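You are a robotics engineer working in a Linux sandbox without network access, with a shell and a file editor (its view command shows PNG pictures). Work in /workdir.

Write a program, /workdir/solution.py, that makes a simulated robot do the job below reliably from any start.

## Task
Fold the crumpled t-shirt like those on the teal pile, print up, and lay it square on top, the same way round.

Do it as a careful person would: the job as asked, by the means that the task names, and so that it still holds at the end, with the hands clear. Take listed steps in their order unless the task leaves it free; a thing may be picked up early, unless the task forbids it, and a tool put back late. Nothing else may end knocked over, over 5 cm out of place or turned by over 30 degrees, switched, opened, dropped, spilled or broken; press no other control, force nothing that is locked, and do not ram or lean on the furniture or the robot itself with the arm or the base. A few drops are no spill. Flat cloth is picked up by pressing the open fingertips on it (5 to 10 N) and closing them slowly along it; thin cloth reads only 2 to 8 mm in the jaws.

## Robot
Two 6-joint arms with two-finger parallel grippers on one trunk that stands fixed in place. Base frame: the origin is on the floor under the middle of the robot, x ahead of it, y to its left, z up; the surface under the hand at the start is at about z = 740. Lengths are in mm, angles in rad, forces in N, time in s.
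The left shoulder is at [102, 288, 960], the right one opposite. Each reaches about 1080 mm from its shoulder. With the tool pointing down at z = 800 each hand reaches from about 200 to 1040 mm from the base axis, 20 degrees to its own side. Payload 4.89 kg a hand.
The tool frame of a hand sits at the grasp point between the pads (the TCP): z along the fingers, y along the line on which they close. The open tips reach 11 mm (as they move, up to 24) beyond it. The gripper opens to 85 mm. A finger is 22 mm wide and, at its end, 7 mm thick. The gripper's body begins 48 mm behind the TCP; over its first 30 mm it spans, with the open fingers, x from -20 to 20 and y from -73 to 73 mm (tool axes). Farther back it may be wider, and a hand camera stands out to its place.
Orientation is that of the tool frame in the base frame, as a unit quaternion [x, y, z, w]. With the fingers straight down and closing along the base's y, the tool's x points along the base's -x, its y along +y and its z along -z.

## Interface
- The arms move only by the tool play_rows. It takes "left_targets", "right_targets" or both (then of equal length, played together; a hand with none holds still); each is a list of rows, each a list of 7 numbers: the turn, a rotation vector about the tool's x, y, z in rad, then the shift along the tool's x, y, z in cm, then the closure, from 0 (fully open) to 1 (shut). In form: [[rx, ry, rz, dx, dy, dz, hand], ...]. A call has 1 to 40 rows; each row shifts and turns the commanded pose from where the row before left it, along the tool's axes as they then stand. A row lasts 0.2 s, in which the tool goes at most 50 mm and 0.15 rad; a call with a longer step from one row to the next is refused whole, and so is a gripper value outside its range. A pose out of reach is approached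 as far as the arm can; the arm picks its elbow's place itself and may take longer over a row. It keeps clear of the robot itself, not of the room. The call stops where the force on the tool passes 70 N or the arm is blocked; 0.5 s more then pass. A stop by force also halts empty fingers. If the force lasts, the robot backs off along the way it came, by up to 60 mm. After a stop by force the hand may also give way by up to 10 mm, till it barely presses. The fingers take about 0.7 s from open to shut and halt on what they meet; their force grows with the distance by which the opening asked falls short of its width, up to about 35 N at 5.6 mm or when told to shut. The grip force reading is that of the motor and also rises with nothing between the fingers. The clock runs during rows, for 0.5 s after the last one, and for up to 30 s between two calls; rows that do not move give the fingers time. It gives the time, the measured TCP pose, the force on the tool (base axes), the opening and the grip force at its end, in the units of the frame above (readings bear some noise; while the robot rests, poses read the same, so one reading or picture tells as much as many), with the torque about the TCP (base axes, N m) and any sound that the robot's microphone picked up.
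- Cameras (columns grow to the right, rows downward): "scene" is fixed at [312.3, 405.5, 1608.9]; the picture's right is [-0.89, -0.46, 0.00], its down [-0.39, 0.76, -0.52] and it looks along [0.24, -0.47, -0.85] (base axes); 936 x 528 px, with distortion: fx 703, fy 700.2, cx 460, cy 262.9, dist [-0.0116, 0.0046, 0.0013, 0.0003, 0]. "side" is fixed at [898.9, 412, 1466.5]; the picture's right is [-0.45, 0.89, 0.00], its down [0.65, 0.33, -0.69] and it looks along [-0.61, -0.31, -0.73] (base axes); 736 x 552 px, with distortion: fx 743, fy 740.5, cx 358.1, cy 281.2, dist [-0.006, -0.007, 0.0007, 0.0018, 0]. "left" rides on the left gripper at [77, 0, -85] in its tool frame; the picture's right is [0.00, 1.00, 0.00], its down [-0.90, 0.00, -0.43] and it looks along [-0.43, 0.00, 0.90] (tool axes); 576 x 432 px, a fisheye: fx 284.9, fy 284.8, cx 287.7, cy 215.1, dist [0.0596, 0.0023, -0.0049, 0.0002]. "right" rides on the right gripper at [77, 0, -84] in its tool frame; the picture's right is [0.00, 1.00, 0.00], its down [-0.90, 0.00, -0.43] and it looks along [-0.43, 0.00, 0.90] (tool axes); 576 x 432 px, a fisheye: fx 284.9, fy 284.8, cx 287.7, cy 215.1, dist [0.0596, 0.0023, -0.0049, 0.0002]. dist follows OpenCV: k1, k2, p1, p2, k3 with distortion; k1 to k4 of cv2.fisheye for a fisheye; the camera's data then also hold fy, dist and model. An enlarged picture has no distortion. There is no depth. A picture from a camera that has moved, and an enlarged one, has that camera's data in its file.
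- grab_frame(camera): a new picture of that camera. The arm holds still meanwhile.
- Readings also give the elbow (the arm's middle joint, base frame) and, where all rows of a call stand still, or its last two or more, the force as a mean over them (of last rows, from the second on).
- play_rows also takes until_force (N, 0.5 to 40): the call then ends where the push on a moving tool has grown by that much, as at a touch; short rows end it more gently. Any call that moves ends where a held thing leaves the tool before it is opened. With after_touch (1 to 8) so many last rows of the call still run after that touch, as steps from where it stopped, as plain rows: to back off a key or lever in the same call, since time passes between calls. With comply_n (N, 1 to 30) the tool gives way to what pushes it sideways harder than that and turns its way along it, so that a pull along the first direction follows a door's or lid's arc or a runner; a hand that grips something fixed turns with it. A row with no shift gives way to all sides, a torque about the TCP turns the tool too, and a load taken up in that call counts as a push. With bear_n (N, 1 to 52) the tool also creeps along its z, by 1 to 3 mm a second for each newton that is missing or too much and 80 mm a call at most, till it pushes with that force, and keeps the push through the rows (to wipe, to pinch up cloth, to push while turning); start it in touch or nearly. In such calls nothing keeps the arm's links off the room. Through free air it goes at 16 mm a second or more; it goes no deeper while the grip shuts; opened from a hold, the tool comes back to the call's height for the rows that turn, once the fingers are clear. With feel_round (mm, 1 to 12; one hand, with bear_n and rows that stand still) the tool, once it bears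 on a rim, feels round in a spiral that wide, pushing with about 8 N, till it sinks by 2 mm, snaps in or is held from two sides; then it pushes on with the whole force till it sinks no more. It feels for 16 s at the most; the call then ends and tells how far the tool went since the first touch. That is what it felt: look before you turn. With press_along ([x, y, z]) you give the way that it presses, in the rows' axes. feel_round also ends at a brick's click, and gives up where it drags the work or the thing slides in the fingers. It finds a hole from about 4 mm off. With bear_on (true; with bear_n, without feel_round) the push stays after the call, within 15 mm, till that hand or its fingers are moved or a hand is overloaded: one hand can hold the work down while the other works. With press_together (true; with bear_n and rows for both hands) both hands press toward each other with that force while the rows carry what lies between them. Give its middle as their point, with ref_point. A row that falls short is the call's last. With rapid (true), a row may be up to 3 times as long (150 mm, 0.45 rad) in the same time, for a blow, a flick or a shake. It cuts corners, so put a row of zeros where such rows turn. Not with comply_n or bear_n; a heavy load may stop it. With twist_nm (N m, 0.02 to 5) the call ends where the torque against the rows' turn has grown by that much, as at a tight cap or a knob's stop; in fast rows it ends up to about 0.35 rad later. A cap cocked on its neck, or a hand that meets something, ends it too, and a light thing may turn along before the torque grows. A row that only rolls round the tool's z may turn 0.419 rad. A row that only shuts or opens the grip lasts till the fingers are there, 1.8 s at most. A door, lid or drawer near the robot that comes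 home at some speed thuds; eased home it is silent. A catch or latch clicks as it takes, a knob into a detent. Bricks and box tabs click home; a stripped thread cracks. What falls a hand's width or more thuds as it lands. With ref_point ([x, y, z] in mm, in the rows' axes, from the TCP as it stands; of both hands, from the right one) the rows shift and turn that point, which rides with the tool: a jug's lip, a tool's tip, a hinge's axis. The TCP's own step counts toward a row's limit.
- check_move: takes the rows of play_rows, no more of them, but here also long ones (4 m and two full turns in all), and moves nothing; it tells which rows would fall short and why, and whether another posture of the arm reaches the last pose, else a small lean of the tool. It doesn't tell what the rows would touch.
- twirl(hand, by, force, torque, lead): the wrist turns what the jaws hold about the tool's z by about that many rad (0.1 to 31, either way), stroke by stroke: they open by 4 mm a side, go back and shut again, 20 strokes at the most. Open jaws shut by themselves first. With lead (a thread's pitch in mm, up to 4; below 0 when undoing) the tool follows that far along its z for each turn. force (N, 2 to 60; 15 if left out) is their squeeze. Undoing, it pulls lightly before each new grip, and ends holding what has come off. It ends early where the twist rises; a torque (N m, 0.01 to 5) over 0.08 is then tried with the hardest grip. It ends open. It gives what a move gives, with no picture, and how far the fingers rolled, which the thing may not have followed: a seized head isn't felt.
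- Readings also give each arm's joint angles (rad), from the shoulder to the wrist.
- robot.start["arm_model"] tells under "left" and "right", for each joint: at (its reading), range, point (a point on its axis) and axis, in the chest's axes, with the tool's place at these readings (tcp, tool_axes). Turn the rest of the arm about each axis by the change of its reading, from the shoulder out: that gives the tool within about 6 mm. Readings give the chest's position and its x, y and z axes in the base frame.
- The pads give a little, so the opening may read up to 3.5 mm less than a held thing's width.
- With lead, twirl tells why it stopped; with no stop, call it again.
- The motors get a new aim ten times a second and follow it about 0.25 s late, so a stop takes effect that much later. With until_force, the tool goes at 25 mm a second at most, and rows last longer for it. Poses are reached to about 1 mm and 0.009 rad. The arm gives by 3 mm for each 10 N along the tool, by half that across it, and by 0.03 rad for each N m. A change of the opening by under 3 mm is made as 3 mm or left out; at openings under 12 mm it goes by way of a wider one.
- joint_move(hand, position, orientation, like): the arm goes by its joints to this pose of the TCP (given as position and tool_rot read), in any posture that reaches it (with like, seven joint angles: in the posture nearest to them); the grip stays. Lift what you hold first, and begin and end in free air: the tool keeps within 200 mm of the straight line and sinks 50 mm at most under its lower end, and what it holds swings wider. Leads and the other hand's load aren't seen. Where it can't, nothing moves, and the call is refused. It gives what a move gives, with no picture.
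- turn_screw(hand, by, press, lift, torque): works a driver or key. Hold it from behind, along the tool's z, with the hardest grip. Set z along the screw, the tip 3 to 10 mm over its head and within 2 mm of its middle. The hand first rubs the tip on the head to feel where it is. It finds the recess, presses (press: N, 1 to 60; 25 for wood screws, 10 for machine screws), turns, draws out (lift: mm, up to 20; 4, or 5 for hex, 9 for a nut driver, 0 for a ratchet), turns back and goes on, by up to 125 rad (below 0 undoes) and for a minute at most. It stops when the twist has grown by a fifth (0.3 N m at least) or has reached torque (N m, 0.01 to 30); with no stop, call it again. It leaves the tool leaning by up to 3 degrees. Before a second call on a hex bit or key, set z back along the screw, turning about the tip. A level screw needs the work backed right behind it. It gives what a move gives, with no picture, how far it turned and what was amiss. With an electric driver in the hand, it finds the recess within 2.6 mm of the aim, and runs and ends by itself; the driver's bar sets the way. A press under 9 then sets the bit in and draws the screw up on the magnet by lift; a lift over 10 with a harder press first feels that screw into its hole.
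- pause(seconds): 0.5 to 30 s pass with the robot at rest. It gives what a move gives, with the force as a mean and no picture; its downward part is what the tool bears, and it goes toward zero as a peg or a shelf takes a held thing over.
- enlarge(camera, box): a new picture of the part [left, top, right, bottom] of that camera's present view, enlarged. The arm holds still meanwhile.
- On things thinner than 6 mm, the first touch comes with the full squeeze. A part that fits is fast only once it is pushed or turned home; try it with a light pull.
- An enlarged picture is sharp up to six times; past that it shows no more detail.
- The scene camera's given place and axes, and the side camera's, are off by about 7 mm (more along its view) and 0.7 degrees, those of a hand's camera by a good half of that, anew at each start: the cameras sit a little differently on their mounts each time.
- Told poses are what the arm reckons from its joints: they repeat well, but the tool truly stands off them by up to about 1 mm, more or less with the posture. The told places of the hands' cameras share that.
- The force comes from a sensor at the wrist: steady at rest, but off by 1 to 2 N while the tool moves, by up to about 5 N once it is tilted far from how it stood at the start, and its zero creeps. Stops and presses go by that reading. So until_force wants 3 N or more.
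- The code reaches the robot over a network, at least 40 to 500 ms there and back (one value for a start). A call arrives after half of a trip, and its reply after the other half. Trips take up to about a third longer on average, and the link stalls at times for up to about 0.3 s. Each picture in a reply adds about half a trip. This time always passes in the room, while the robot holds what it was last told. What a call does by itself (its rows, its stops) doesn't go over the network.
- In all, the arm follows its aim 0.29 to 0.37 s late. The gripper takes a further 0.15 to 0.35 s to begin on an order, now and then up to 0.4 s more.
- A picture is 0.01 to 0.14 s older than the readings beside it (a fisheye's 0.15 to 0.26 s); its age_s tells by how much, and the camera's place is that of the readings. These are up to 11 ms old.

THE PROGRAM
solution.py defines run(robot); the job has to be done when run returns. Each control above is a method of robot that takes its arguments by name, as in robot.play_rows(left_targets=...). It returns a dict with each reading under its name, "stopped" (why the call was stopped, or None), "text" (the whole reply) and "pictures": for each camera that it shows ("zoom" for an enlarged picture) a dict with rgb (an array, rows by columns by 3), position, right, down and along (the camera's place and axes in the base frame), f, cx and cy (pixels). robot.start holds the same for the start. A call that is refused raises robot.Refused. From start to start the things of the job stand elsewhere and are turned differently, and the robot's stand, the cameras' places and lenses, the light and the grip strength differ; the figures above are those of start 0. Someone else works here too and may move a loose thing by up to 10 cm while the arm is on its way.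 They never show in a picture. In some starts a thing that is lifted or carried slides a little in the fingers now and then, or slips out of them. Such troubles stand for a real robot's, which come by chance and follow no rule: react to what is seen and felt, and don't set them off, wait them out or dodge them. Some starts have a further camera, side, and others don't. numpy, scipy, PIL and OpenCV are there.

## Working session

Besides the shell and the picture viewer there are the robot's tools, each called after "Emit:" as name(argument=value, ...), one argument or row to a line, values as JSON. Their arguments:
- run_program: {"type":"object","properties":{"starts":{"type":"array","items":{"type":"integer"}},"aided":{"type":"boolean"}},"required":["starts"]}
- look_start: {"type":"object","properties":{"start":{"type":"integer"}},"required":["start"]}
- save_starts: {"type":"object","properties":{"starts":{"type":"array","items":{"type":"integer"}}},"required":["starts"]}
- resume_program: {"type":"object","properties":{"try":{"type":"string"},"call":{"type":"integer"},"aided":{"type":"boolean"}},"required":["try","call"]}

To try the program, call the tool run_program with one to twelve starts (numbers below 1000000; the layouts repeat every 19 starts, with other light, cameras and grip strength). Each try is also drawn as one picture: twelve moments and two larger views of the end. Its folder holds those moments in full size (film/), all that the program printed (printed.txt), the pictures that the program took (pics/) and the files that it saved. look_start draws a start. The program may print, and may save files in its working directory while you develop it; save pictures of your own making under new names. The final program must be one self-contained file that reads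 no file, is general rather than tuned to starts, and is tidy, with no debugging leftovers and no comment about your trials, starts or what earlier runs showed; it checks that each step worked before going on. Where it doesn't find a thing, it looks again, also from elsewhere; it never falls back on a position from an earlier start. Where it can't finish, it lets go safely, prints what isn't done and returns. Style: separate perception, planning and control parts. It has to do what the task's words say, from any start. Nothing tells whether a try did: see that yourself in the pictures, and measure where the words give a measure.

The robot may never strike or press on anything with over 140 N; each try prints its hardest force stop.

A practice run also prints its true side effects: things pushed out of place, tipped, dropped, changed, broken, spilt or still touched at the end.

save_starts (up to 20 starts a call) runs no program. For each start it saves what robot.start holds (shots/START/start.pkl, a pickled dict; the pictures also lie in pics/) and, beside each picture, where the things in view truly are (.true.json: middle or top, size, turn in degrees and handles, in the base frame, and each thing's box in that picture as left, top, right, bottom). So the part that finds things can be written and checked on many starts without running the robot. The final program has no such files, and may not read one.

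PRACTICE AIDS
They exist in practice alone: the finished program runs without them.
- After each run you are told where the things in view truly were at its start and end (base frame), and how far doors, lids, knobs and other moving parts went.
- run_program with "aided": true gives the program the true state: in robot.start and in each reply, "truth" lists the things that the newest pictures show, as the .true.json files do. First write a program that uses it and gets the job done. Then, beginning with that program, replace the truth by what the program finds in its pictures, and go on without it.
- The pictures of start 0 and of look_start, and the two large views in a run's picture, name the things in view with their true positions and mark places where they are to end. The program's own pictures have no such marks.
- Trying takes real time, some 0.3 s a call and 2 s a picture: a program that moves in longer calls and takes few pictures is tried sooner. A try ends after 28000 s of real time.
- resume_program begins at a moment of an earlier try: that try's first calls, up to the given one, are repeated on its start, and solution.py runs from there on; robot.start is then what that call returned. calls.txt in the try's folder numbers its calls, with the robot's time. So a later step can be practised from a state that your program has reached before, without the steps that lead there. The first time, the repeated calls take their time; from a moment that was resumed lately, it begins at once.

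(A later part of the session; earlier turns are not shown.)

```bash
cd /workdir; cat xp.py; cat devlib.py
```

```text
# experiment helpers
import time, os, sys, re, numpy as np, cv2
from scipy import ndimage as ndi
from kin import *
from devlib import project, ortho
TZ=740.
H=('left','right')
def slerp(R0,R1,t): return R0@Rot.from_rotvec(rotvec(R0.T@R1)*t).as_matrix()
def A(*a): return np.array(a,float)
def start_no(): return int(re.search(r'start(\d+)',os.getcwd()).group(1))
def teal(rgb):
    im=cv2.GaussianBlur(rgb,(0,0),0.7).astype('f4')+1
    g=im.mean(2); w=np.median(im[g>np.percentile(g,70)],0); im=im/w
    r,gg,b=im[...,0],im[...,1],im[...,2]
    t=(1-r/((gg+b)/2)>0.25)&(gg<0.8)&(gg>0.06)&(b/gg<1.45)
    pr=((r-b)/r>0.45)&(r>0.25)
    return t,pr
class Bot:
    def __init__(s,r):
        s.r=r; s.st=r.start; s.t0=time.time(); s.n=0
        s.grip={h:(0. if s.st[h+'_finger_gap']>80 else 1. if s.st[h+'_grip_force']>10 else 1-s.st[h+'_finger_gap']/85) for h in H}
        s.truth=None; s.pile=None; s.note(s.st)
    def note(s,st):
        for t in st.get('truth') or []:
            if t['name']=='teal t-shirt': s.truth=t
            elif t['centre'][2]>760 and 'folded' in t['name']: s.pile=np.array(t['centre'])
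    def pose(s,h): return np.array(s.st[h+'_position'],float),Rot.from_quat(s.st[h+'_tool_rot']).as_matrix()
    def log(s,tag):
        st=s.st
        print(f"#{s.n} {tag} real {time.time()-s.t0:.0f} clk {st['clock']} stop {st['stopped']}",*[f"{h[0]} {np.round(st[h+'_position']).tolist()} F{st[h+'_contact_force']} gap {st[h+'_finger_gap']} gf {st[h+'_grip_force']}" for h in H],flush=True)
        extra=[l for l in st['text'].split('\n') if not re.match(r'(clock|left_|right_|chest|left joints|right joints)',l)]
        if extra: print('    ',extra)
    def play(s,paths,tag='',**kw):
        n=max(len(p) for p in paths.values())
        for k in range(0,n,40):
            a={}
            for h,path in paths.items():
                path=list(path)+[path[-1]]*(n-len(path))
                p0,R0=s.pose(h); rows=[]
                for p,R,g in path[k:k+40]:
                    rows.append([float(x) for x in (*rotvec(R0.T@R),*(R0.T@(p-p0)/10),g)]); p0,R0=p,R
                a[h+'_targets']=rows; s.grip[h]=rows[-1][6]
            s.st=s.r.play_rows(**a,**kw); s.n+=1; s.log(tag)
    def paths(s,ways,step=45,ang=.14):
        """ways: hand -> list of (p,R,g) (None keeps); legs are played together"""
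        cur={h:(*s.pose(h),s.grip[h]) for h in ways}; out={h:[] for h in ways}
        for i in range(max(len(w) for w in ways.values())):
            nx={}; n=1
            for h,w in ways.items():
                p,R,g=w[min(i,len(w)-1)]; p0,R0,g0=cur[h]
                nx[h]=(p0 if p is None else np.array(p,float),R0 if R is None else R,g0 if g is None else g)
                n=max(n,int(np.ceil(np.linalg.norm(nx[h][0]-p0)/step)),int(np.ceil(np.linalg.norm(rotvec(R0.T@nx[h][1]))/ang)))
            for h in ways:
                p0,R0,g0=cur[h]; p,R,g=nx[h]
                out[h]+=[(p0+(p-p0)*k/n,slerp(R0,R,k/n),g) for k in range(1,n+1)]
            cur=nx
        return out
    def go(s,tag='',step=45,**ways):
        ways={h:(w if isinstance(w,list) else [w]) for h,w in ways.items()}
        if step>48: s.play(s.paths(ways,step,.14*step/48),tag,rapid=True)
        else: s.play(s.paths(ways,step),tag)
    def pic(s,cam):
        r=s.r.grab_frame(camera=cam); s.n+=1; s.note(r); t=s.truth
        if t: print(f'#{s.n} pic',cam,'open',t['lies_open'],'own',np.round(t['own_corners']).astype(int).tolist(),'neck',t['neck'],flush=True)
        return r['pictures'][cam]
    def zoom(s,cam,box):
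        r=s.r.enlarge(camera=cam,box=[int(b) for b in box]); s.n+=1; print(f'#{s.n} zoom',cam,box); return r['pictures']['zoom']
    def pinch(s,spots,opening=50,force=7,z=TZ,rows=6,above=70):
        """spots: hand -> (xy,R)"""
        g0=1-opening/85
        s.go('over',100,**{h:[((*xy,max(z+above+40,min(s.pose(h)[0][2],z+250))),R,g0)] for h,(xy,R) in spots.items()})
        s.go('down',45,**{h:[((*xy,z+tip(opening)+25),R,g0),((*xy,z+tip(opening)+4),R,g0)] for h,(xy,R) in spots.items()})
        s.play({h:[(*s.pose(h),g0)]*3+[(*s.pose(h),g0+(1-g0)*k/rows) for k in range(1,rows+1)]+[(*s.pose(h),1)]*2 for h in spots},'pinch',bear_n=force)
def tip(opening): return 11+13*(1-(opening/85)**2.4)
def look_pose(cam,tilt=.2,yaw=0):
    R=tool(yaw,tilt); return (np.array(cam,float)-R@A(77,0,-85),R,0)
def aim_pose(cam,at,lift=.3):
    """camera at cam, target `lift` rad above the picture's middle; picture's top is toward the floor"""
    d=np.array(at,float)-cam; yaw=np.arctan2(d[1],d[0]); tilt=np.arctan2(np.hypot(*d[:2]),-d[2])-.444+lift
    return look_pose(cam,tilt,yaw)
S=3.
def grid(room):
    xs=np.arange(room[0],room[1],S); ys=np.arange(room[2],room[3],S); return np.meshgrid(xs,ys,indexing='ij')
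def cloth_pts(pic,room,pile):
    X,Y=grid(room); u,v=project(pic,np.stack([X,Y,X*0+TZ],-1)); t,pr=teal(pic['rgb'])
    m=cv2.remap((t|pr).astype('u1'),u.astype('f4'),v.astype('f4'),cv2.INTER_NEAREST)>0
    m&=~((Y<pile[1]+185)&(X<pile[0]+250))
    m=ndi.binary_opening(ndi.binary_closing(m,iterations=2),iterations=2)
    lab,n=ndi.label(m); m=ndi.binary_fill_holes(lab==1+np.argmax(ndi.sum(m,lab,range(1,n+1))))
    return np.c_[X[m],Y[m]]
def extreme(pts,d,inset=25):
    e=pts[np.argmax(pts@d)]; near=pts[np.linalg.norm(pts-e,axis=1)<70].mean(0); u=(near-e)/np.linalg.norm(near-e)
    return e+u*inset,u
def jaw_along(u,h,tilt=0):
    a=np.arctan2(u[1],u[0])-np.pi/2; a=(a+np.pi/2)%np.pi-np.pi/2
    return tool(a,tilt)

def blobs(pics,room=(150,1330,-1250,1100)):
    X,Y=grid(room); m=np.zeros(X.shape,bool)
    for pic in pics:
        u,v=project(pic,np.stack([X,Y,X*0+TZ+10],-1)); t,pr=teal(pic['rgb'])
        m|=cv2.remap((t|pr).astype('u1'),u.astype('f4'),v.astype('f4'),cv2.INTER_NEAREST)>0
    m=ndi.binary_opening(ndi.binary_fill_holes(ndi.binary_closing(m,iterations=2)),iterations=2)
    lab,n=ndi.label(m); return sorted([np.c_[X[lab==i],Y[lab==i]] for i in range(1,n+1) if (lab==i).sum()>1500],key=lambda p:p[:,1].mean())
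PILES={0:(502,-374),1:(652,-624),2:(502,-324),3:(502,-374),4:(702,-524),5:(452,-374),6:(652,-424),7:(752,-524),8:(702,-474),9:(452,-524),10:(652,-524),11:(602,-574),12:(452,-624),13:(552,-574),14:(552,-924),15:(502,-624),16:(702,-674),17:(502,-324),18:(502,-574)}
class Bot2(Bot):
    def __init__(s,r):
        super().__init__(r); s.arm={h:UR(r.start,h) for h in H} if 'arm_model' in r.start else {h:UR(__import__('devlib').start(0),h) for h in H}
    def carry(s,tag='',step=45,kw={},**ways):
        """positions with yaw; leans by itself to reach"""
        ways={h:(w if isinstance(w,list) else [w]) for h,w in ways.items()}
        P=s.paths(ways,20,.06); out={}
        for h,path in P.items():
            out[h]=[(*s.pose(h),s.grip[h])]+[(p,s.arm[h].lean(p,R),g) for p,R,g in path]
        s.play(s.thin(out,step),tag,**({'rapid':True} if step>48 else {}),**kw)
    def thin(s,P,step):
        n=len(next(iter(P.values()))); ang=.14*step/48
        c=np.r_[0,np.cumsum([max(max(np.linalg.norm(p[i+1][0]-p[i][0])/step,np.linalg.norm(rotvec(p[i][1].T@p[i+1][1]))/ang) for p in P.values())+1e-6 for i in range(n-1)])]
        m=max(1,int(np.ceil(c[-1]))); out={h:[] for h in P}
        for t in np.interp(np.arange(1,m+1)*c[-1]/m,c,np.arange(n)):
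            i=min(int(t),n-2); f=t-i
            for h,p in P.items(): out[h].append((p[i][0]*(1-f)+p[i+1][0]*f,slerp(p[i][1],p[i+1][1],f),p[i+1][2]))
        return out
    def pinch_tool(s,h,xy,u):
        best=None; p=A(*xy,TZ+20); q0=s.arm[h].solve(*s.pose(h))[0]
        a0=np.arctan2(u[1],u[0])-np.pi/2
        for dev in (0,.3,-.3,.6,-.6,.9,-.9,1.2,-1.2,1.57):
            for flip in (0,np.pi):
                for t in (0,.2,-.2,.4,-.4,.6,-.6,.8,-.8):
                    R=tool(a0+dev+flip,t)
                    if s.arm[h].ok(p,R) and s.arm[h].ok(p+A(0,0,60),R):
                        c=abs(dev)+abs(t)*1.5+.15*abs(s.arm[h].solve(p,R)[0][5])
                        if best is None or c<best[0]: best=(c,R)
        return best
    def pinch(s,spots,opening=50,force=7,z=TZ,rows=3,above=70):
        g0=1-opening/85
        s.carry('over',120,**{h:[((*xy,z+above+130),R,g0),((*xy,z+above),R,g0)] for h,(xy,R) in spots.items()})
        zz=lambda R:z+tip(opening)*abs(R[2,2])+11*abs(R[2,0])
        s.go('down',45,**{h:[((*xy,zz(R)+20),R,g0),((*xy,zz(R)+4),R,g0)] for h,(xy,R) in spots.items()})
        s.play({h:[(*s.pose(h),g0)]*2+[(*s.pose(h),g0+(1-g0)*k/rows) for k in range(1,rows+1)] for h in spots},'pinch',bear_n=force)
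def tips(pts,r=60):
    """outline points ranked by how little cloth lies round them"""
    lo=pts.min(0)-100; ij=np.round((pts-lo)/S).astype(int); m=np.zeros(ij.max(0)+40,'f4'); m[ij[:,0],ij[:,1]]=1
    d=ndi.gaussian_filter(m,r/S/2); e=(m>0)&~ndi.binary_erosion(m>0); c=np.argwhere(e); sc=d[e]; out=[]
    for k in np.argsort(sc):
        p=c[k]*S+lo
        if all(np.linalg.norm(p-q)>50 for q,_ in out): out.append((p,sc[k]))
        if len(out)>7: break
    return out
def inset(pts,e,d):
    near=pts[np.linalg.norm(pts-e,axis=1)<60].mean(0); u=(near-e)/np.linalg.norm(near-e); return e+u*d,u
import pickle, numpy as np, cv2, json, glob, os
def load_pic(path):
    d=json.load(open(path.replace('.png','.json')))
    d={k:(np.array(v,float) if isinstance(v,list) else v) for k,v in d.items()}
    d['rgb']=cv2.imread(path)[:,:,::-1].copy()
    return d
def start(i): return pickle.load(open(f'/workdir/shots/{i}/start.pkl','rb'))
def project(p,P):
    P=np.asarray(P,float)-p['position']
    x=P@p['right'];y=P@p['down'];z=P@p['along']
    k=p.get('dist'); fy=p.get('fy',p['f'])
    if p.get('model')=='fisheye':
        r=np.hypot(x,y); th=np.arctan2(r,z); t2=th*th
        d=th*(1+t2*(k[0]+t2*(k[1]+t2*(k[2]+t2*k[3]))))/np.maximum(r,1e-9)
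        u,v=x*d,y*d; ok=th<1.25
    else:
        ok=z>1; z=np.maximum(z,1); u,v=x/z,y/z; r2=u*u+v*v; ok&=r2<1.2
        if k is not None:
            g=1+r2*(k[0]+r2*(k[1]+r2*k[4]))
            u,v=u*g+2*k[2]*u*v+k[3]*(r2+2*u*u), v*g+k[2]*(r2+2*v*v)+2*k[3]*u*v
    return np.where(ok,u*p['f']+p['cx'],-1e4),np.where(ok,v*fy+p['cy'],-1e4)
def ortho(p,z=740,xr=(150,1250),yr=(-1200,1000),s=2.0,grid=True):
    xs=np.arange(xr[1],xr[0],-s); ys=np.arange(yr[1],yr[0],-s)
    X,Y=np.meshgrid(xs,ys,indexing='ij')
    u,v=project(p,np.stack([X,Y,X*0+z],-1))
    im=cv2.remap(np.ascontiguousarray(p['rgb'][:,:,::-1]),u.astype('f4'),v.astype('f4'),cv2.INTER_LINEAR)
    if grid:
        for x in range(int(np.ceil(xr[0]/100))*100,int(xr[1]),100):
            r=int((xr[1]-x)/s); cv2.putText(im,str(x),(0,r+4),0,0.35,(0,0,255),1)
            for y in range(int(np.ceil(yr[0]/100))*100,int(yr[1]),100):
                c=int((yr[1]-y)/s); cv2.circle(im,(c,r),1,(0,0,255),-1)
        for y in range(int(np.ceil(yr[0]/100))*100,int(yr[1]),100):
            c=int((yr[1]-y)/s); cv2.putText(im,str(y),(c-12,10),0,0.35,(0,0,255),1)
    return im
def sheet(ims,cols,w=None,labels=None):
    out=[]
    for i,im in enumerate(ims):
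        if w: im=cv2.resize(im,(w,int(im.shape[0]*w/im.shape[1])),interpolation=cv2.INTER_AREA)
        im=np.ascontiguousarray(im).copy()
        if labels: cv2.putText(im,str(labels[i]),(4,16),0,0.5,(0,0,255),1)
        out.append(im)
    H=max(i.shape[0] for i in out);W=max(i.shape[1] for i in out)
    out=[cv2.copyMakeBorder(i,0,H-i.shape[0],0,W-i.shape[1],0) for i in out]
    while len(out)%cols: out.append(out[0]*0)
    return np.vstack([np.hstack(out[r:r+cols]) for r in range(0,len(out),cols)])
```

```bash
cd /workdir; cat sim/mock.py; cat loc.py
```

```text
"""Offline stand-in for the robot: rough cloth, kinematics and pictures."""
import sys, os, math, pickle, json, numpy as np, cv2
sys.path[:0]=['/workdir','/workdir/sim']
from cloth import *
from kin import *
from devlib import project, start as real_start
H=('left','right'); TZ=740.
PILES={0:(502,-374),1:(652,-624),2:(502,-324),3:(452,-324),4:(652,-524),5:(452,-374),6:(652,-424),7:(752,-524),8:(702,-474),9:(452,-524),10:(652,-524),11:(602,-574),12:(452,-624),13:(552,-574),14:(552,-924),15:(452,-574),16:(702,-674),17:(502,-324),18:(502,-574)}
def tipz(gap): return 11+13*(1-(min(gap,85)/85)**2.4)
def slerp(R0,R1,t):
    w=rotvec(R0.T@R1); a=np.linalg.norm(w); return R0 if a<1e-9 else R0@turn(w/a,a*t)
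def box_mesh(lo,hi,h=9):
    V=[];T=[]
    for ax in range(3):
        a,b=(ax+1)%3,(ax+2)%3; na,nb=[int((hi[k]-lo[k])/h)+2 for k in (a,b)]
        for c in (lo[ax],hi[ax]):
            g=np.zeros((na,nb,3)); g[...,ax]=c; g[...,a]=np.linspace(lo[a],hi[a],na)[:,None]; g[...,b]=np.linspace(lo[b],hi[b],nb)
            T.append(quads(na,nb)+sum(len(v) for v in V)); V.append(g.reshape(-1,3))
    return np.vstack(V),np.vstack(T)
def quads(na,nb):
    i=np.arange(na*nb).reshape(na,nb); a,b,c,d=i[:-1,:-1].ravel(),i[1:,:-1].ravel(),i[1:,1:].ravel(),i[:-1,1:].ravel()
    return np.vstack([np.c_[a,b,c],np.c_[a,c,d]])
def tube(a,b,r):
    d=b-a; L=np.linalg.norm(d); d=d/L; u=np.cross(d,[.3,.5,.81]); u/=np.linalg.norm(u); v=np.cross(d,u)
    t=np.r_[-r*.7,np.linspace(-r*.5,L+r*.5,int(L/40)+2),L+r*.7]; rr=np.r_[0,np.full(len(t)-2,r),0]; an=np.linspace(0,2*np.pi,11)
    g=a+t[:,None,None]*d+rr[:,None,None]*(np.cos(an)[:,None]*u+np.sin(an)[:,None]*v); return g.reshape(-1,3),quads(len(t),11)
def seg_dist(a,b,c,d):
    t=np.linspace(0,1,9)[:,None]; P=a+(b-a)*t; e=d-c; u=np.clip((P-c)@e/(e@e),0,1)[:,None]; return np.linalg.norm(P-c-u*e,axis=1).min()
TEAL=np.array([42,98,108.])
def front_tex(x,y):
    """x across (viewer's right), y below the top"""
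    c=np.tile(TEAL,(len(x),1)); sq=(y>152)&(y<222)
    for x0,col in ((-70,(205,175,30)),(0,(205,208,205)),(70,(200,95,35))): c[sq&(abs(x-x0)<32)&~((abs(x-x0)<5)&(abs(y-187)<18))]=col
    c[(y>240)&(y<275)&(abs(x)<102)&(np.sin(x*.35+y*.2)>-.2)]=(190,200,200)
    r=np.hypot(x/95,y/100); c[(abs(r-1)<.03)|(abs(r-.8)<.02)]*=.8
    return c
class Refused(Exception): pass
class Robot:
    Refused=Refused
    def __init__(s,no,seed=0,out=None,state=None,crumple='tip',slip=0.):
        s.rng=np.random.default_rng(no*1000+seed); st=real_start(no%19); s.real=st; s.out=out; s.slip=slip
        s.pile=np.array(PILES[no%19],float); s.e=s.pile[0]-255; s.yr=s.pile[1]-268; s.yl=s.yr+1456
        s.arm={h:UR(st,h) for h in H}; s.cmd={h:(np.array(st[h+'_position']),Rot.from_quat(st[h+'_tool_rot']).as_matrix()) for h in H}
        s.at=dict(s.cmd); s.gap={h:85. for h in H}; s.want={h:85. for h in H}; s.held={h:None for h in H}; s.t=0; s.calls=0; s.calm=0; s.events=[]; s.film=[]; s.active=0
        s.mount={h:(s.rng.normal(0,2,3),Rot.from_rotvec(s.rng.normal(0,.004,3)).as_matrix()) for h in H}
        s.tint=s.rng.uniform(.6,1.05)*s.rng.uniform(.94,1.06,3)
        c=s.c=Cloth(); px,py=s.pile; s.top=779
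        c.boxes([((s.e,s.yr-50,700),(s.e+850,s.yl,TZ),c.mut),((px-186,py-143,700),(px+186,py+143,s.top),.6),((s.e+800,-3e3,0),(3e3,3e3,3e3),.2),((-3e3,-3e3,0),(3e3,s.yr,3e3),.2),((-200,-560,700),(150,560,797),.3),((-3e3,-3e3,-50),(3e3,3e3,0),.5)])
        if state is not None: c.P[:,:3]=state-c.O
        else:
            t=[t for f in ('left','right') for t in json.load(open(f'/workdir/shots/{no%19}/pics/000_{f}.true.json'))['things']][0]
            f=f'/workdir/sim/heaps/{seed%24}.npy'
            X=np.load(f)@turn(Z,s.rng.uniform(0,6.28)).T; X[:,:2]+=np.array(t['centre'][:2])-X[:,:2].mean(0); X[:,0]+=max(0,s.e+20-X[:,0].min()); c.P[:,:3]=X-c.O
        s.calm=100; s.start=s.reading(); s.start['arm_model']=st['arm_model']; s.start['pictures']={h:s.picture(h) for h in H}
    def links(s,h,pose=None):
        p,R=pose or s.at[h]; q=s.arm[h].solve(p,R)[0]; P=s.arm[h].num.fk(q)[2]; W=p-242*R[:,2]; lat=P[1]-P[0]
        return [(P[0],P[1],62),(P[1],P[2]+lat*.95,55),(P[2]+lat*.95,P[2],60),(P[2],P[3],45),(P[3],P[4],45),(P[4],W,45),(W,p-75*R[:,2],42),(p+R@[40,0,-110],p+R@[85,0,-100],14)]
    def tick(s,goal,T):
        c=s.c; n=max(1,round(T/.02)); frm=dict(s.cmd)
        for k in range(1,n+1):
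            touch=False
            for h in H:
                p,R=s.at[h]
                if h in goal:
                    gp=frm[h][0]+(goal[h][0]-frm[h][0])*k/n; gR=slerp(frm[h][1],goal[h][1],k/n)
                else: gp,gR=s.cmd[h]
                p=p+(gp-p)*.18; R=slerp(R,gR,.18); s.at[h]=(p,R)
                g0=s.gap[h]; hd=s.held[h]; lo=0 if hd is None else hd['gap']
                s.gap[h]=g=float(np.clip(max(s.want[h],lo),g0-2.4,g0+2.4))
                if hd is not None and (s.want[h]>hd['g0'] or g>g0 and g>lo+6): s.drop(h); hd=None
                if hd is None and g<g0-.01 and p[2]<1900:
                    l=(c.X-p)@R; m=(abs(l[:,0])<14+c.h*.2)&(abs(l[:,1])<g0/2+3+c.h*.2)&(l[:,2]<tipz(g0)+4+11*abs(R[2,0]))&(l[:,2]>-22)&(c.W>0)
                    if m.sum()>=2 and g0>14:
                        i=np.nonzero(m)[0]; hd=s.held[h]=dict(i=i,l=l[i],g0=g0,gap=min(3+.45*len(i),12)); c.W[i]=0; c.U[i,3]=1
                if hd is not None:
                    if s.slip and p[2]>850 and s.rng.random()<s.slip*.02: s.drop(h); s.events.append(f'slip {h} {s.t:.0f}'); s.lost=h; continue
                    l=hd['l'].copy(); f=min(1,g/hd['g0']); half=hd['g0']/2+4
                    l[:,2]-=.75*math.sqrt(1-f*f)*np.maximum(half-abs(l[:,1]),0); l[:,1]*=f
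                    c.V[hd['i'],:3]=(p+l@R.T-c.X[hd['i']])/.02; touch=True
            if touch: s.calm=0
            if s.calm<25:
                for _ in range(4): c.frame()
                s.active+=.02; s.quiet=getattr(s,'quiet',0)+1 if not touch else 0
                s.calm=s.calm+1 if np.percentile(np.abs(c.V).max(1),98)<25 or s.quiet>120 and c.X[:,2].max()<950 else 0
            s.t+=.02
        for h in goal: s.cmd[h]=goal[h]
    def drop(s,h): i=s.held[h]['i']; s.c.W[i]=1; s.c.U[i,3]=0; s.held[h]=None; s.calm=0
    def floor(s,p):
        z=s.top if abs(p[0]-s.pile[0])<190 and abs(p[1]-s.pile[1])<147 else TZ if p[0]>s.e-5 else 0
        X=s.c.X; m=(np.hypot(*(X[:,:2]-p[:2]).T)<30)&(X[:,2]<z+60)&(s.c.W>0)
        return z+min(m.sum()*.35,25)
    def low(s,h,p,R): return p[2]-tipz(s.gap[h])*abs(R[2,2])-11*abs(R[2,0])-(s.gap[h]/2+7)*abs(R[2,1])
    def reading(s,stopped=None,extra='',force=None):
        r=dict(stopped=stopped,text=extra,pictures={},clock=round(s.t,1))
        for h in H:
            p,R=s.at[h]; r[h+'_position']=p.round(1).tolist(); r[h+'_tool_rot']=Rot.from_matrix(R).as_quat().round(3).tolist()
            f=s.rng.normal(0,.3,3)+[0,0,(force or {}).get(h,0)]
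            o=H[1-H.index(h)]
            if s.held[h] and s.held[o]:
                d=s.at[o][0]-p; L=np.linalg.norm(s.c.uv[s.held[h]['i']][:,None]-s.c.uv[s.held[o]['i']],axis=2).min()+25; f+=d/np.linalg.norm(d)*max(0,np.linalg.norm(d)-L)*.15
            r[h+'_contact_force']=f.round(1).tolist(); r[h+'_mean force']=f.round(2).tolist(); r[h+'_finger_gap']=round(s.gap[h],1); r[h+'_grip_force']=30. if s.want[h]<1 else 0.
            q=s.arm[h].solve(p,R)[0]; r[h+'_joint angles']=np.insert(q,2,0).tolist()
        r['chest position']=[0,0,960]; r['chest axes']=np.eye(3).tolist(); r['truth']=s.truth(); return r
    def truth(s):
        c=s.c; X=c.X; f=lambda *u:X[np.argmin(np.linalg.norm(c.uv-u,axis=1))].round().tolist(); hx=HALF[1][0]; sx,sy=max(HALF)
        im=np.zeros((700,800),'u1')
        for t in np.round((X[:,:2]+[0,1200])/3).astype('i4')[c.T]: cv2.fillConvexPoly(im,t,1)
        return [dict(name='teal t-shirt',centre=X.mean(0).round().tolist(),corners=[X[np.argmin(X[:,2])].tolist()],own_corners=[f(-hx,0),f(hx,0),f(sx,sy),f(-sx,sy)],neck=f(*HALF[-1]),lies_open=round(im.sum()*9/cv2.contourArea(outline().astype('f4')),2)),dict(name='folded teal t-shirt',centre=[*s.pile,769])]
    def play_rows(s,left_targets=None,right_targets=None,rapid=False,bear_n=None,until_force=None):
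        rows={h:r for h,r in zip(H,(left_targets,right_targets)) if r is not None}; s.calls+=1; s.lost=None
        n=len(next(iter(rows.values()))); lim=3 if rapid else 1; json.dumps(rows)
        if not 1<=n<=40 or any(len(r)!=n for r in rows.values()): raise Refused('row count')
        for r in rows.values():
            r=np.array(r)
            if np.linalg.norm(r[:,3:6],axis=1).max()>5*lim or np.linalg.norm(r[:,:3],axis=1).max()>.15*lim or r[:,6].min()<0 or r[:,6].max()>1: raise Refused('step too long')
        stopped=None; extra=''; force={}; s.tick({},.1)
        for k in range(n):
            goal={}; T=.2
            for h,r in rows.items():
                p,R=s.cmd[h]; r=np.array(r[k]); p1=p+R@r[3:6]*10; R1=R@Rot.from_rotvec(r[:3]).as_matrix()
                q0=s.arm[h].solve(p,R)[0]; q1=s.arm[h].solve(p1,R1)[0]
                if not s.arm[h].ok(p1,R1,816) or abs(q1-q0).max()>1.5: extra=f'{h} hand out of reach, approached as far as the arm can: row {k+1} {q1.round(2)}'; break
                T=max(T,abs(q1-q0).max()/1.3); still=abs(r[:6]).max()<1e-3
                s.want[h]=85*(1-r[6])
                if still: T=max(T,abs(s.gap[h]-max(s.want[h],5))/120+.25*(abs(s.gap[h]-s.want[h])>13))
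                if until_force: T=max(T,np.linalg.norm(p1-p)/25)
                deep=s.floor(p1)-s.low(h,p1,R1)
                if bear_n:
                    if s.held[h] is None and deep>-60: p1=p1+R1[:,2]*-deep/abs(R1[2,2]); T=max(T,-deep/16)
                    force[h]=bear_n
                elif deep>0 and s.held[h] is None:
                    force[h]=deep*3.3
                    if until_force and deep>1: p1=p1+[0,0,deep-1]; stopped='touch'; force[h]=until_force
                    elif s.low(h,p1,R1)<TZ-15: p1=p1+[0,0,deep]; stopped='the force on the tool passed its limit'; s.events.append(f'FORCE {h} {s.t:.0f}')
                goal[h]=(p1,R1)
            if extra: s.events.append(extra); break
            L={h:s.links(h,goal.get(h,s.cmd[h])) for h in H}
            if min(seg_dist(a,b,c,d)-r-q for a,b,r in L['left'][1:] for c,d,q in L['right'][1:])<15: stopped='the arm was blocked (arm near the other arm)'; s.events.append(f'ARMS {s.t:.0f}'); break
            for h in goal:
                for j,(a,b,r) in enumerate(L[h]):
                    for x in (a,b):
                        if x[0]+r>s.e+800 or x[1]-r<s.yr or (x[2]-r<TZ and x[0]>s.e) or (j>2 and x[0]-r<150 and x[2]-r<800): stopped='the arm was blocked'; s.events.append(f'WALL {h} link {j} {x.round()} {s.t:.0f}')
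            if stopped and stopped!='touch': break
            s.tick(goal,T)
            if s.lost: stopped='the held thing left the tool'
            if stopped: break
        s.tick({},.5); s.snap(); return s.reading(stopped,extra,force)
    def snap(s): s.film.append((s.calls,s.t,s.c.X.astype('f4'),{h:s.at[h][0] for h in H}))
    def pause(s,seconds): s.calls+=1; s.tick({},seconds); return s.reading()
    def camera(s,h,true=False):
        p,R=s.at[h]; d={k:v for k,v in s.real['pictures'][h].items() if k!='rgb'}; dp,dR=s.mount[h] if true else (np.zeros(3),np.eye(3))
        d.update(position=p+R@([77,0,-85]+dp),right=R@dR@[0,1,0],down=R@dR@[-.903,0,-.43],along=R@dR@[-.43,0,.903]); return d
    def picture(s,h,box=None):
        cam=s.camera(h,True); told=s.camera(h); w,ht=576,432
        def rays(u,v):
            x,y=(u-cam['cx'])/cam['f'],(v-cam['cy'])/cam['fy']; r=np.hypot(x,y)+1e-9; th=r.copy(); k=cam['dist']
            for _ in range(4): th=r/(1+k[0]*th**2+k[1]*th**4+k[2]*th**6)
            return np.stack([x/r*np.sin(th),y/r*np.sin(th),np.cos(th)],-1)
        if box is None:
            if not hasattr(s,'_rays'): s._rays=rays(*np.meshgrid(np.arange(w)*1.,np.arange(ht)*1.))
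            D=s._rays
        else:
            D=rays(np.array([box[0],box[2],box[0],box[2]])*1.,np.array([box[1],box[1],box[3],box[3]])*1.); D=D[:,:2]/D[:,2:]; lo,hi=D.min(0),D.max(0); f=576/(hi-lo).max(); m=(lo+hi)/2; ht=576
            for d in (cam,told): d.update(f=f,cx=288-m[0]*f,cy=288-m[1]*f); [d.pop(k) for k in ('fy','dist','model')]
            u,v=np.meshgrid(np.arange(w),np.arange(ht)); D=np.stack([(u-cam['cx'])/f,(v-cam['cy'])/f,u*0+1.],-1); D/=np.linalg.norm(D,axis=2)[...,None]
        told['rgb']=s.render(cam,D,h); return told
    def render(s,cam,D,own=None):
        ht,w=D.shape[:2]; D=(D.reshape(-1,3)@np.array([cam['right'],cam['down'],cam['along']])).astype('f4'); o=cam['position'].astype('f4'); Zb=np.full(w*ht,1e4,'f4'); col=np.full((w*ht,3),90,'f4')
        def plane(ax,val,inside,colour):
            t=(val-o[ax])/(D[:,ax]+1e-9); i=np.nonzero((t>0)&(t<Zb))[0]; P=o+D[i]*t[i,None]; m=inside(P[:,0],P[:,1],P[:,2]); i=i[m]; Zb[i]=t[i]; col[i]=colour(P[m]) if callable(colour) else colour
        px,py=s.pile; yes=lambda x,y,z:x<1e9
        plane(2,TZ,lambda x,y,z:(x>s.e)&(y<s.yl),(222,222,218)); plane(0,s.e+800,yes,lambda P:np.where(abs(P[:,2:]-TZ-3)<6,120,175)); plane(1,s.yr,yes,lambda P:np.where(abs(P[:,2:]-TZ-3)<6,120,160))
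        plane(2,TZ-10,lambda x,y,z:(x>s.e+240)&(y>s.yl+15)&(y<s.yl+900),(165,195,155)); plane(2,797,lambda x,y,z:(x<150)&(x>-200)&(abs(y)<560),30)
        for z,(dx,dy) in ((745,(17,5)),(752,(17,5)),(759,(17,5)),(765,(0,0)),(772,(0,0)),(779,(0,0))):
            plane(2,z,lambda x,y,z:(abs(y-py-dy)<143)&(x-px-dx>-186)&(x-px-dx<np.interp(abs(y-py-dy),[0,50,82,100,143],[168,172,186,172,160])),(lambda P:front_tex(py-P[:,1],px+186-P[:,0])) if z==779 else TEAL*.7)
        O=np.zeros((w*ht,4),'f4'); O2=O.copy(); I=np.full(w*ht,-1,'i4')
        def draw(V,T,A,A2):
            u,v=project(cam,V); I[:]=-1; raster(v4(np.c_[u,v,np.linalg.norm(V-o,axis=1)]),v4(A),v4(A2),np.ascontiguousarray(T,'i4'),len(T),Zb,O,O2,I,w,ht); return np.nonzero(I>=0)[0]
        c=s.c; normals(c.P,c.N,c.n,c.T,len(c.T)); i=draw(c.X,c.T,c.uv,c.N[:,:3]); fr=I[i]%2==0
        col[i]=TEAL; col[i[fr]]=front_tex(O[i[fr],0],outline()[:,1].max()-O[i[fr],1]); col[i]*=(.62+.38*abs(O2[i,2:3]))
        for h in H:
            p,R=s.at[h]; g=s.gap[h]/2; tz=tipz(2*g); V=[];T=[];C=[]
            parts=[(box_mesh(*b),28) for b in (((-11,g,tz-38),(11,g+7,tz)),((-11,-g-7,tz-38),(11,-g,tz)),((-18,g,-60),(18,g+28,tz-38)),((-18,-g-28,-60),(18,-g,tz-38)),((-30,-37,-100),(30,37,-50)))]
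            parts=[((m[0]@R.T+p,m[1]),k) for m,k in parts]+[(tube(*l),k) for l,k in zip(s.links(h)[:6 if h==own else 8],(70,170,(120,175,215),170,(120,175,215),70,35,30))]
            for (v,t),k in parts: T.append(t+sum(len(x) for x in V)); V.append(v); C.append(np.ones((len(v),3))*k)
            i=draw(np.vstack(V),np.vstack(T),np.vstack(C),np.vstack(C)); col[i]=O[i,:3]
        Z2=Zb.reshape(ht,w); ao=np.clip((Z2-cv2.GaussianBlur(np.minimum(Z2,2000),(0,0),3))/25,0,.3)*(Z2<2000)
        im=cv2.GaussianBlur(col.reshape(ht,w,3)*(1-ao[...,None]),(0,0),.7)*s.tint+s.rng.normal(0,2,(ht,w,1))
        return np.clip(im,0,255).astype('u1')
    def shot(s,name,pic):
        s.calls+=1; s.tick({},.1); r=s.reading(); r['pictures'][name]=pic
        if s.out:
            cv2.imwrite(f'{s.out}/pics/{s.calls:03d}_{name}.png',pic['rgb'][:,:,::-1]); json.dump({k:(v.tolist() if hasattr(v,'tolist') else v) for k,v in pic.items() if k!='rgb'},open(f'{s.out}/pics/{s.calls:03d}_{name}.json','w'))
        return r
    def grab_frame(s,camera): return s.shot(camera,s.picture(camera if camera in H else 'left'))
    def enlarge(s,camera,box):
        if not(0<=box[0]<box[2]<=576 and 0<=box[1]<box[3]<=432): raise Refused('box')
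        return s.shot('zoom',s.picture(camera,box))
    def plan_view(s,X,hands=None,text='',k=4.,side=False):
        c=s.c; w,ht=int(1560/k),int(1100/k); im=np.full((ht,w,3),90,'f4')
        px=lambda P:np.c_[(s.yl+50-P[:,1])/k,((s.e+830-P[:,0]) if not side else (1800-P[:,2]))/k]
        r=lambda a,b,col:cv2.rectangle(im,*[tuple(int(x) for x in q) for q in px(np.array([a,b],float))],col,-1)
        r((s.e,s.yr,700),(s.e+800,s.yl,740),(225,225,225)); r((*(s.pile-[186,143]),740),(*(s.pile+[186,143]),779),(140,170,175))
        Zb=np.full(w*ht,1e4,'f4'); O=np.zeros((w*ht,4),'f4'); O2=O.copy(); I=np.full(w*ht,-1,'i4'); N=c.N.copy(); normals(v4(X),N,c.n,c.T,len(c.T))
        raster(v4(np.c_[px(X),X[:,0] if side else -X[:,2]]),v4(np.c_[c.uv,X[:,2]]),N,c.T,len(c.T),Zb,O,O2,I,w,ht); i=np.nonzero(I>=0)[0]; fr=I[i]%2==0; f=im.reshape(-1,3)
        f[i]=(70,90,150); f[i[fr]]=front_tex(O[i[fr],0],outline()[:,1].max()-O[i[fr],1])*1.2; f[i[abs(O[i,0])>HALF[1][0]]]+=(40,30,0); f[i[O[i,1]<22]]=(150,60,90); f[i]*=.5+.5*abs(O2[i,0 if side else 2][:,None])
        Z2=Zb.reshape(ht,w); im[(Z2-cv2.erode(Z2,np.ones((3,3)))>3.5)&(Z2<5e3)]*=.6
        im=np.ascontiguousarray(np.clip(im,0,255).astype('u1')[:,:,::-1])
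        for h,p in (hands or {}).items(): cv2.circle(im,tuple(int(x) for x in px(p[None])[0]),3,(0,0,255) if h=='left' else (0,160,0),-1 if p[2]<800 else 1)
        cv2.putText(im,text,(3,ht-5),0,.42,(0,255,255),1); return im
def make_heaps():
    os.makedirs('/workdir/sim/heaps',exist_ok=True)
    for k in range(24):
        rng=np.random.default_rng(k); c=Cloth(); c.boxes([((-2e3,-2e3,600),(3e3,2e3,TZ),.5)]); c.P[:,:3]=np.c_[c.uv-[0,360],c.uv[:,0]*0]@Rot.random(random_state=k).as_matrix().T+[0,0,1400]
        i=rng.integers(c.n); c.W[i]=0; c.damp=4
        for f in range(400): c.frame()
        for f in range(2000):
            c.V[i,:3]=[150*math.cos(f*.02),150*math.sin(f*.02),-450]; c.frame()
            if c.P[i,2]<110: break
        c.W[i]=1
        for f in range(300): c.frame()
        X=c.X; X[:,:2]-=X[:,:2].mean(0); np.save(f'/workdir/sim/heaps/{k}.npy',X); print(k,np.ptp(X,axis=0).round(),end=' ')
if __name__=='__main__': make_heaps()
"""python3 loc.py program.py tag start[:seed]... : run a program on the offline mock"""
import sys, os, time, runpy, traceback, pickle, shutil, numpy as np, cv2
os.environ['OMP_NUM_THREADS']='1'; cv2.setNumThreads(1)
sys.path[:0]=['/workdir','/workdir/sim']
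import mock
from devlib import sheet
def one(a):
    prog,tag,spec=a; no,seed=(list(map(int,spec.split(':')))+[int(spec.split(':')[0])])[:2]
    d=f'/workdir/loc/{tag}_start{no}_{seed}'; shutil.rmtree(d,ignore_errors=True); os.makedirs(d+'/pics'); os.chdir(d); t=time.time()
    r=mock.Robot(no,seed,out=d if os.environ.get('PICS') else None,slip=float(os.environ.get('SLIP',0))); out=sys.stdout; sys.stdout=open('printed.txt','w',buffering=1); err=''
    try: runpy.run_path(prog)['run'](r)
    except Exception: traceback.print_exc(file=sys.stdout); err='CRASH '+' | '.join(traceback.format_exc().strip().split('\n')[-4:])[-300:]
    sys.stdout=out; r.tick({},1); r.snap(); F=[]; last=None
    for f in r.film:
        if last is None or np.abs(f[2]-last).max()>60 or f is r.film[-1]: F.append(f); last=f[2]
    cv2.imwrite('film.png',sheet([r.plan_view(X,hs,f'{n} {tt:.0f}s',6,side=X[:,2].max()>1150) for n,tt,X,hs in F],6)); cv2.imwrite('end.png',r.plan_view(r.c.X,None,f'{no}:{seed}',4))
    pickle.dump(r.film,open('film.pkl','wb')); v=''
    if hasattr(mock,'verdict'): v=mock.verdict(r)
    print(f'{no}:{seed} real {time.time()-t:.0f} sim {r.t:.0f} active {r.active:.0f} open {r.truth()[0]["lies_open"]}',v,r.events[:3],err,flush=True); return d
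if __name__=='__main__':
    from multiprocessing import Pool
    jobs=[(os.path.abspath(sys.argv[1]),sys.argv[2],s) for s in sys.argv[3:]]
    with Pool(2,maxtasksperchild=1) as p: ds=p.map(one,jobs,1)
    cv2.imwrite(f'/workdir/v/{sys.argv[2]}.png',sheet([cv2.imread(d+'/end.png') for d in ds],4))
```

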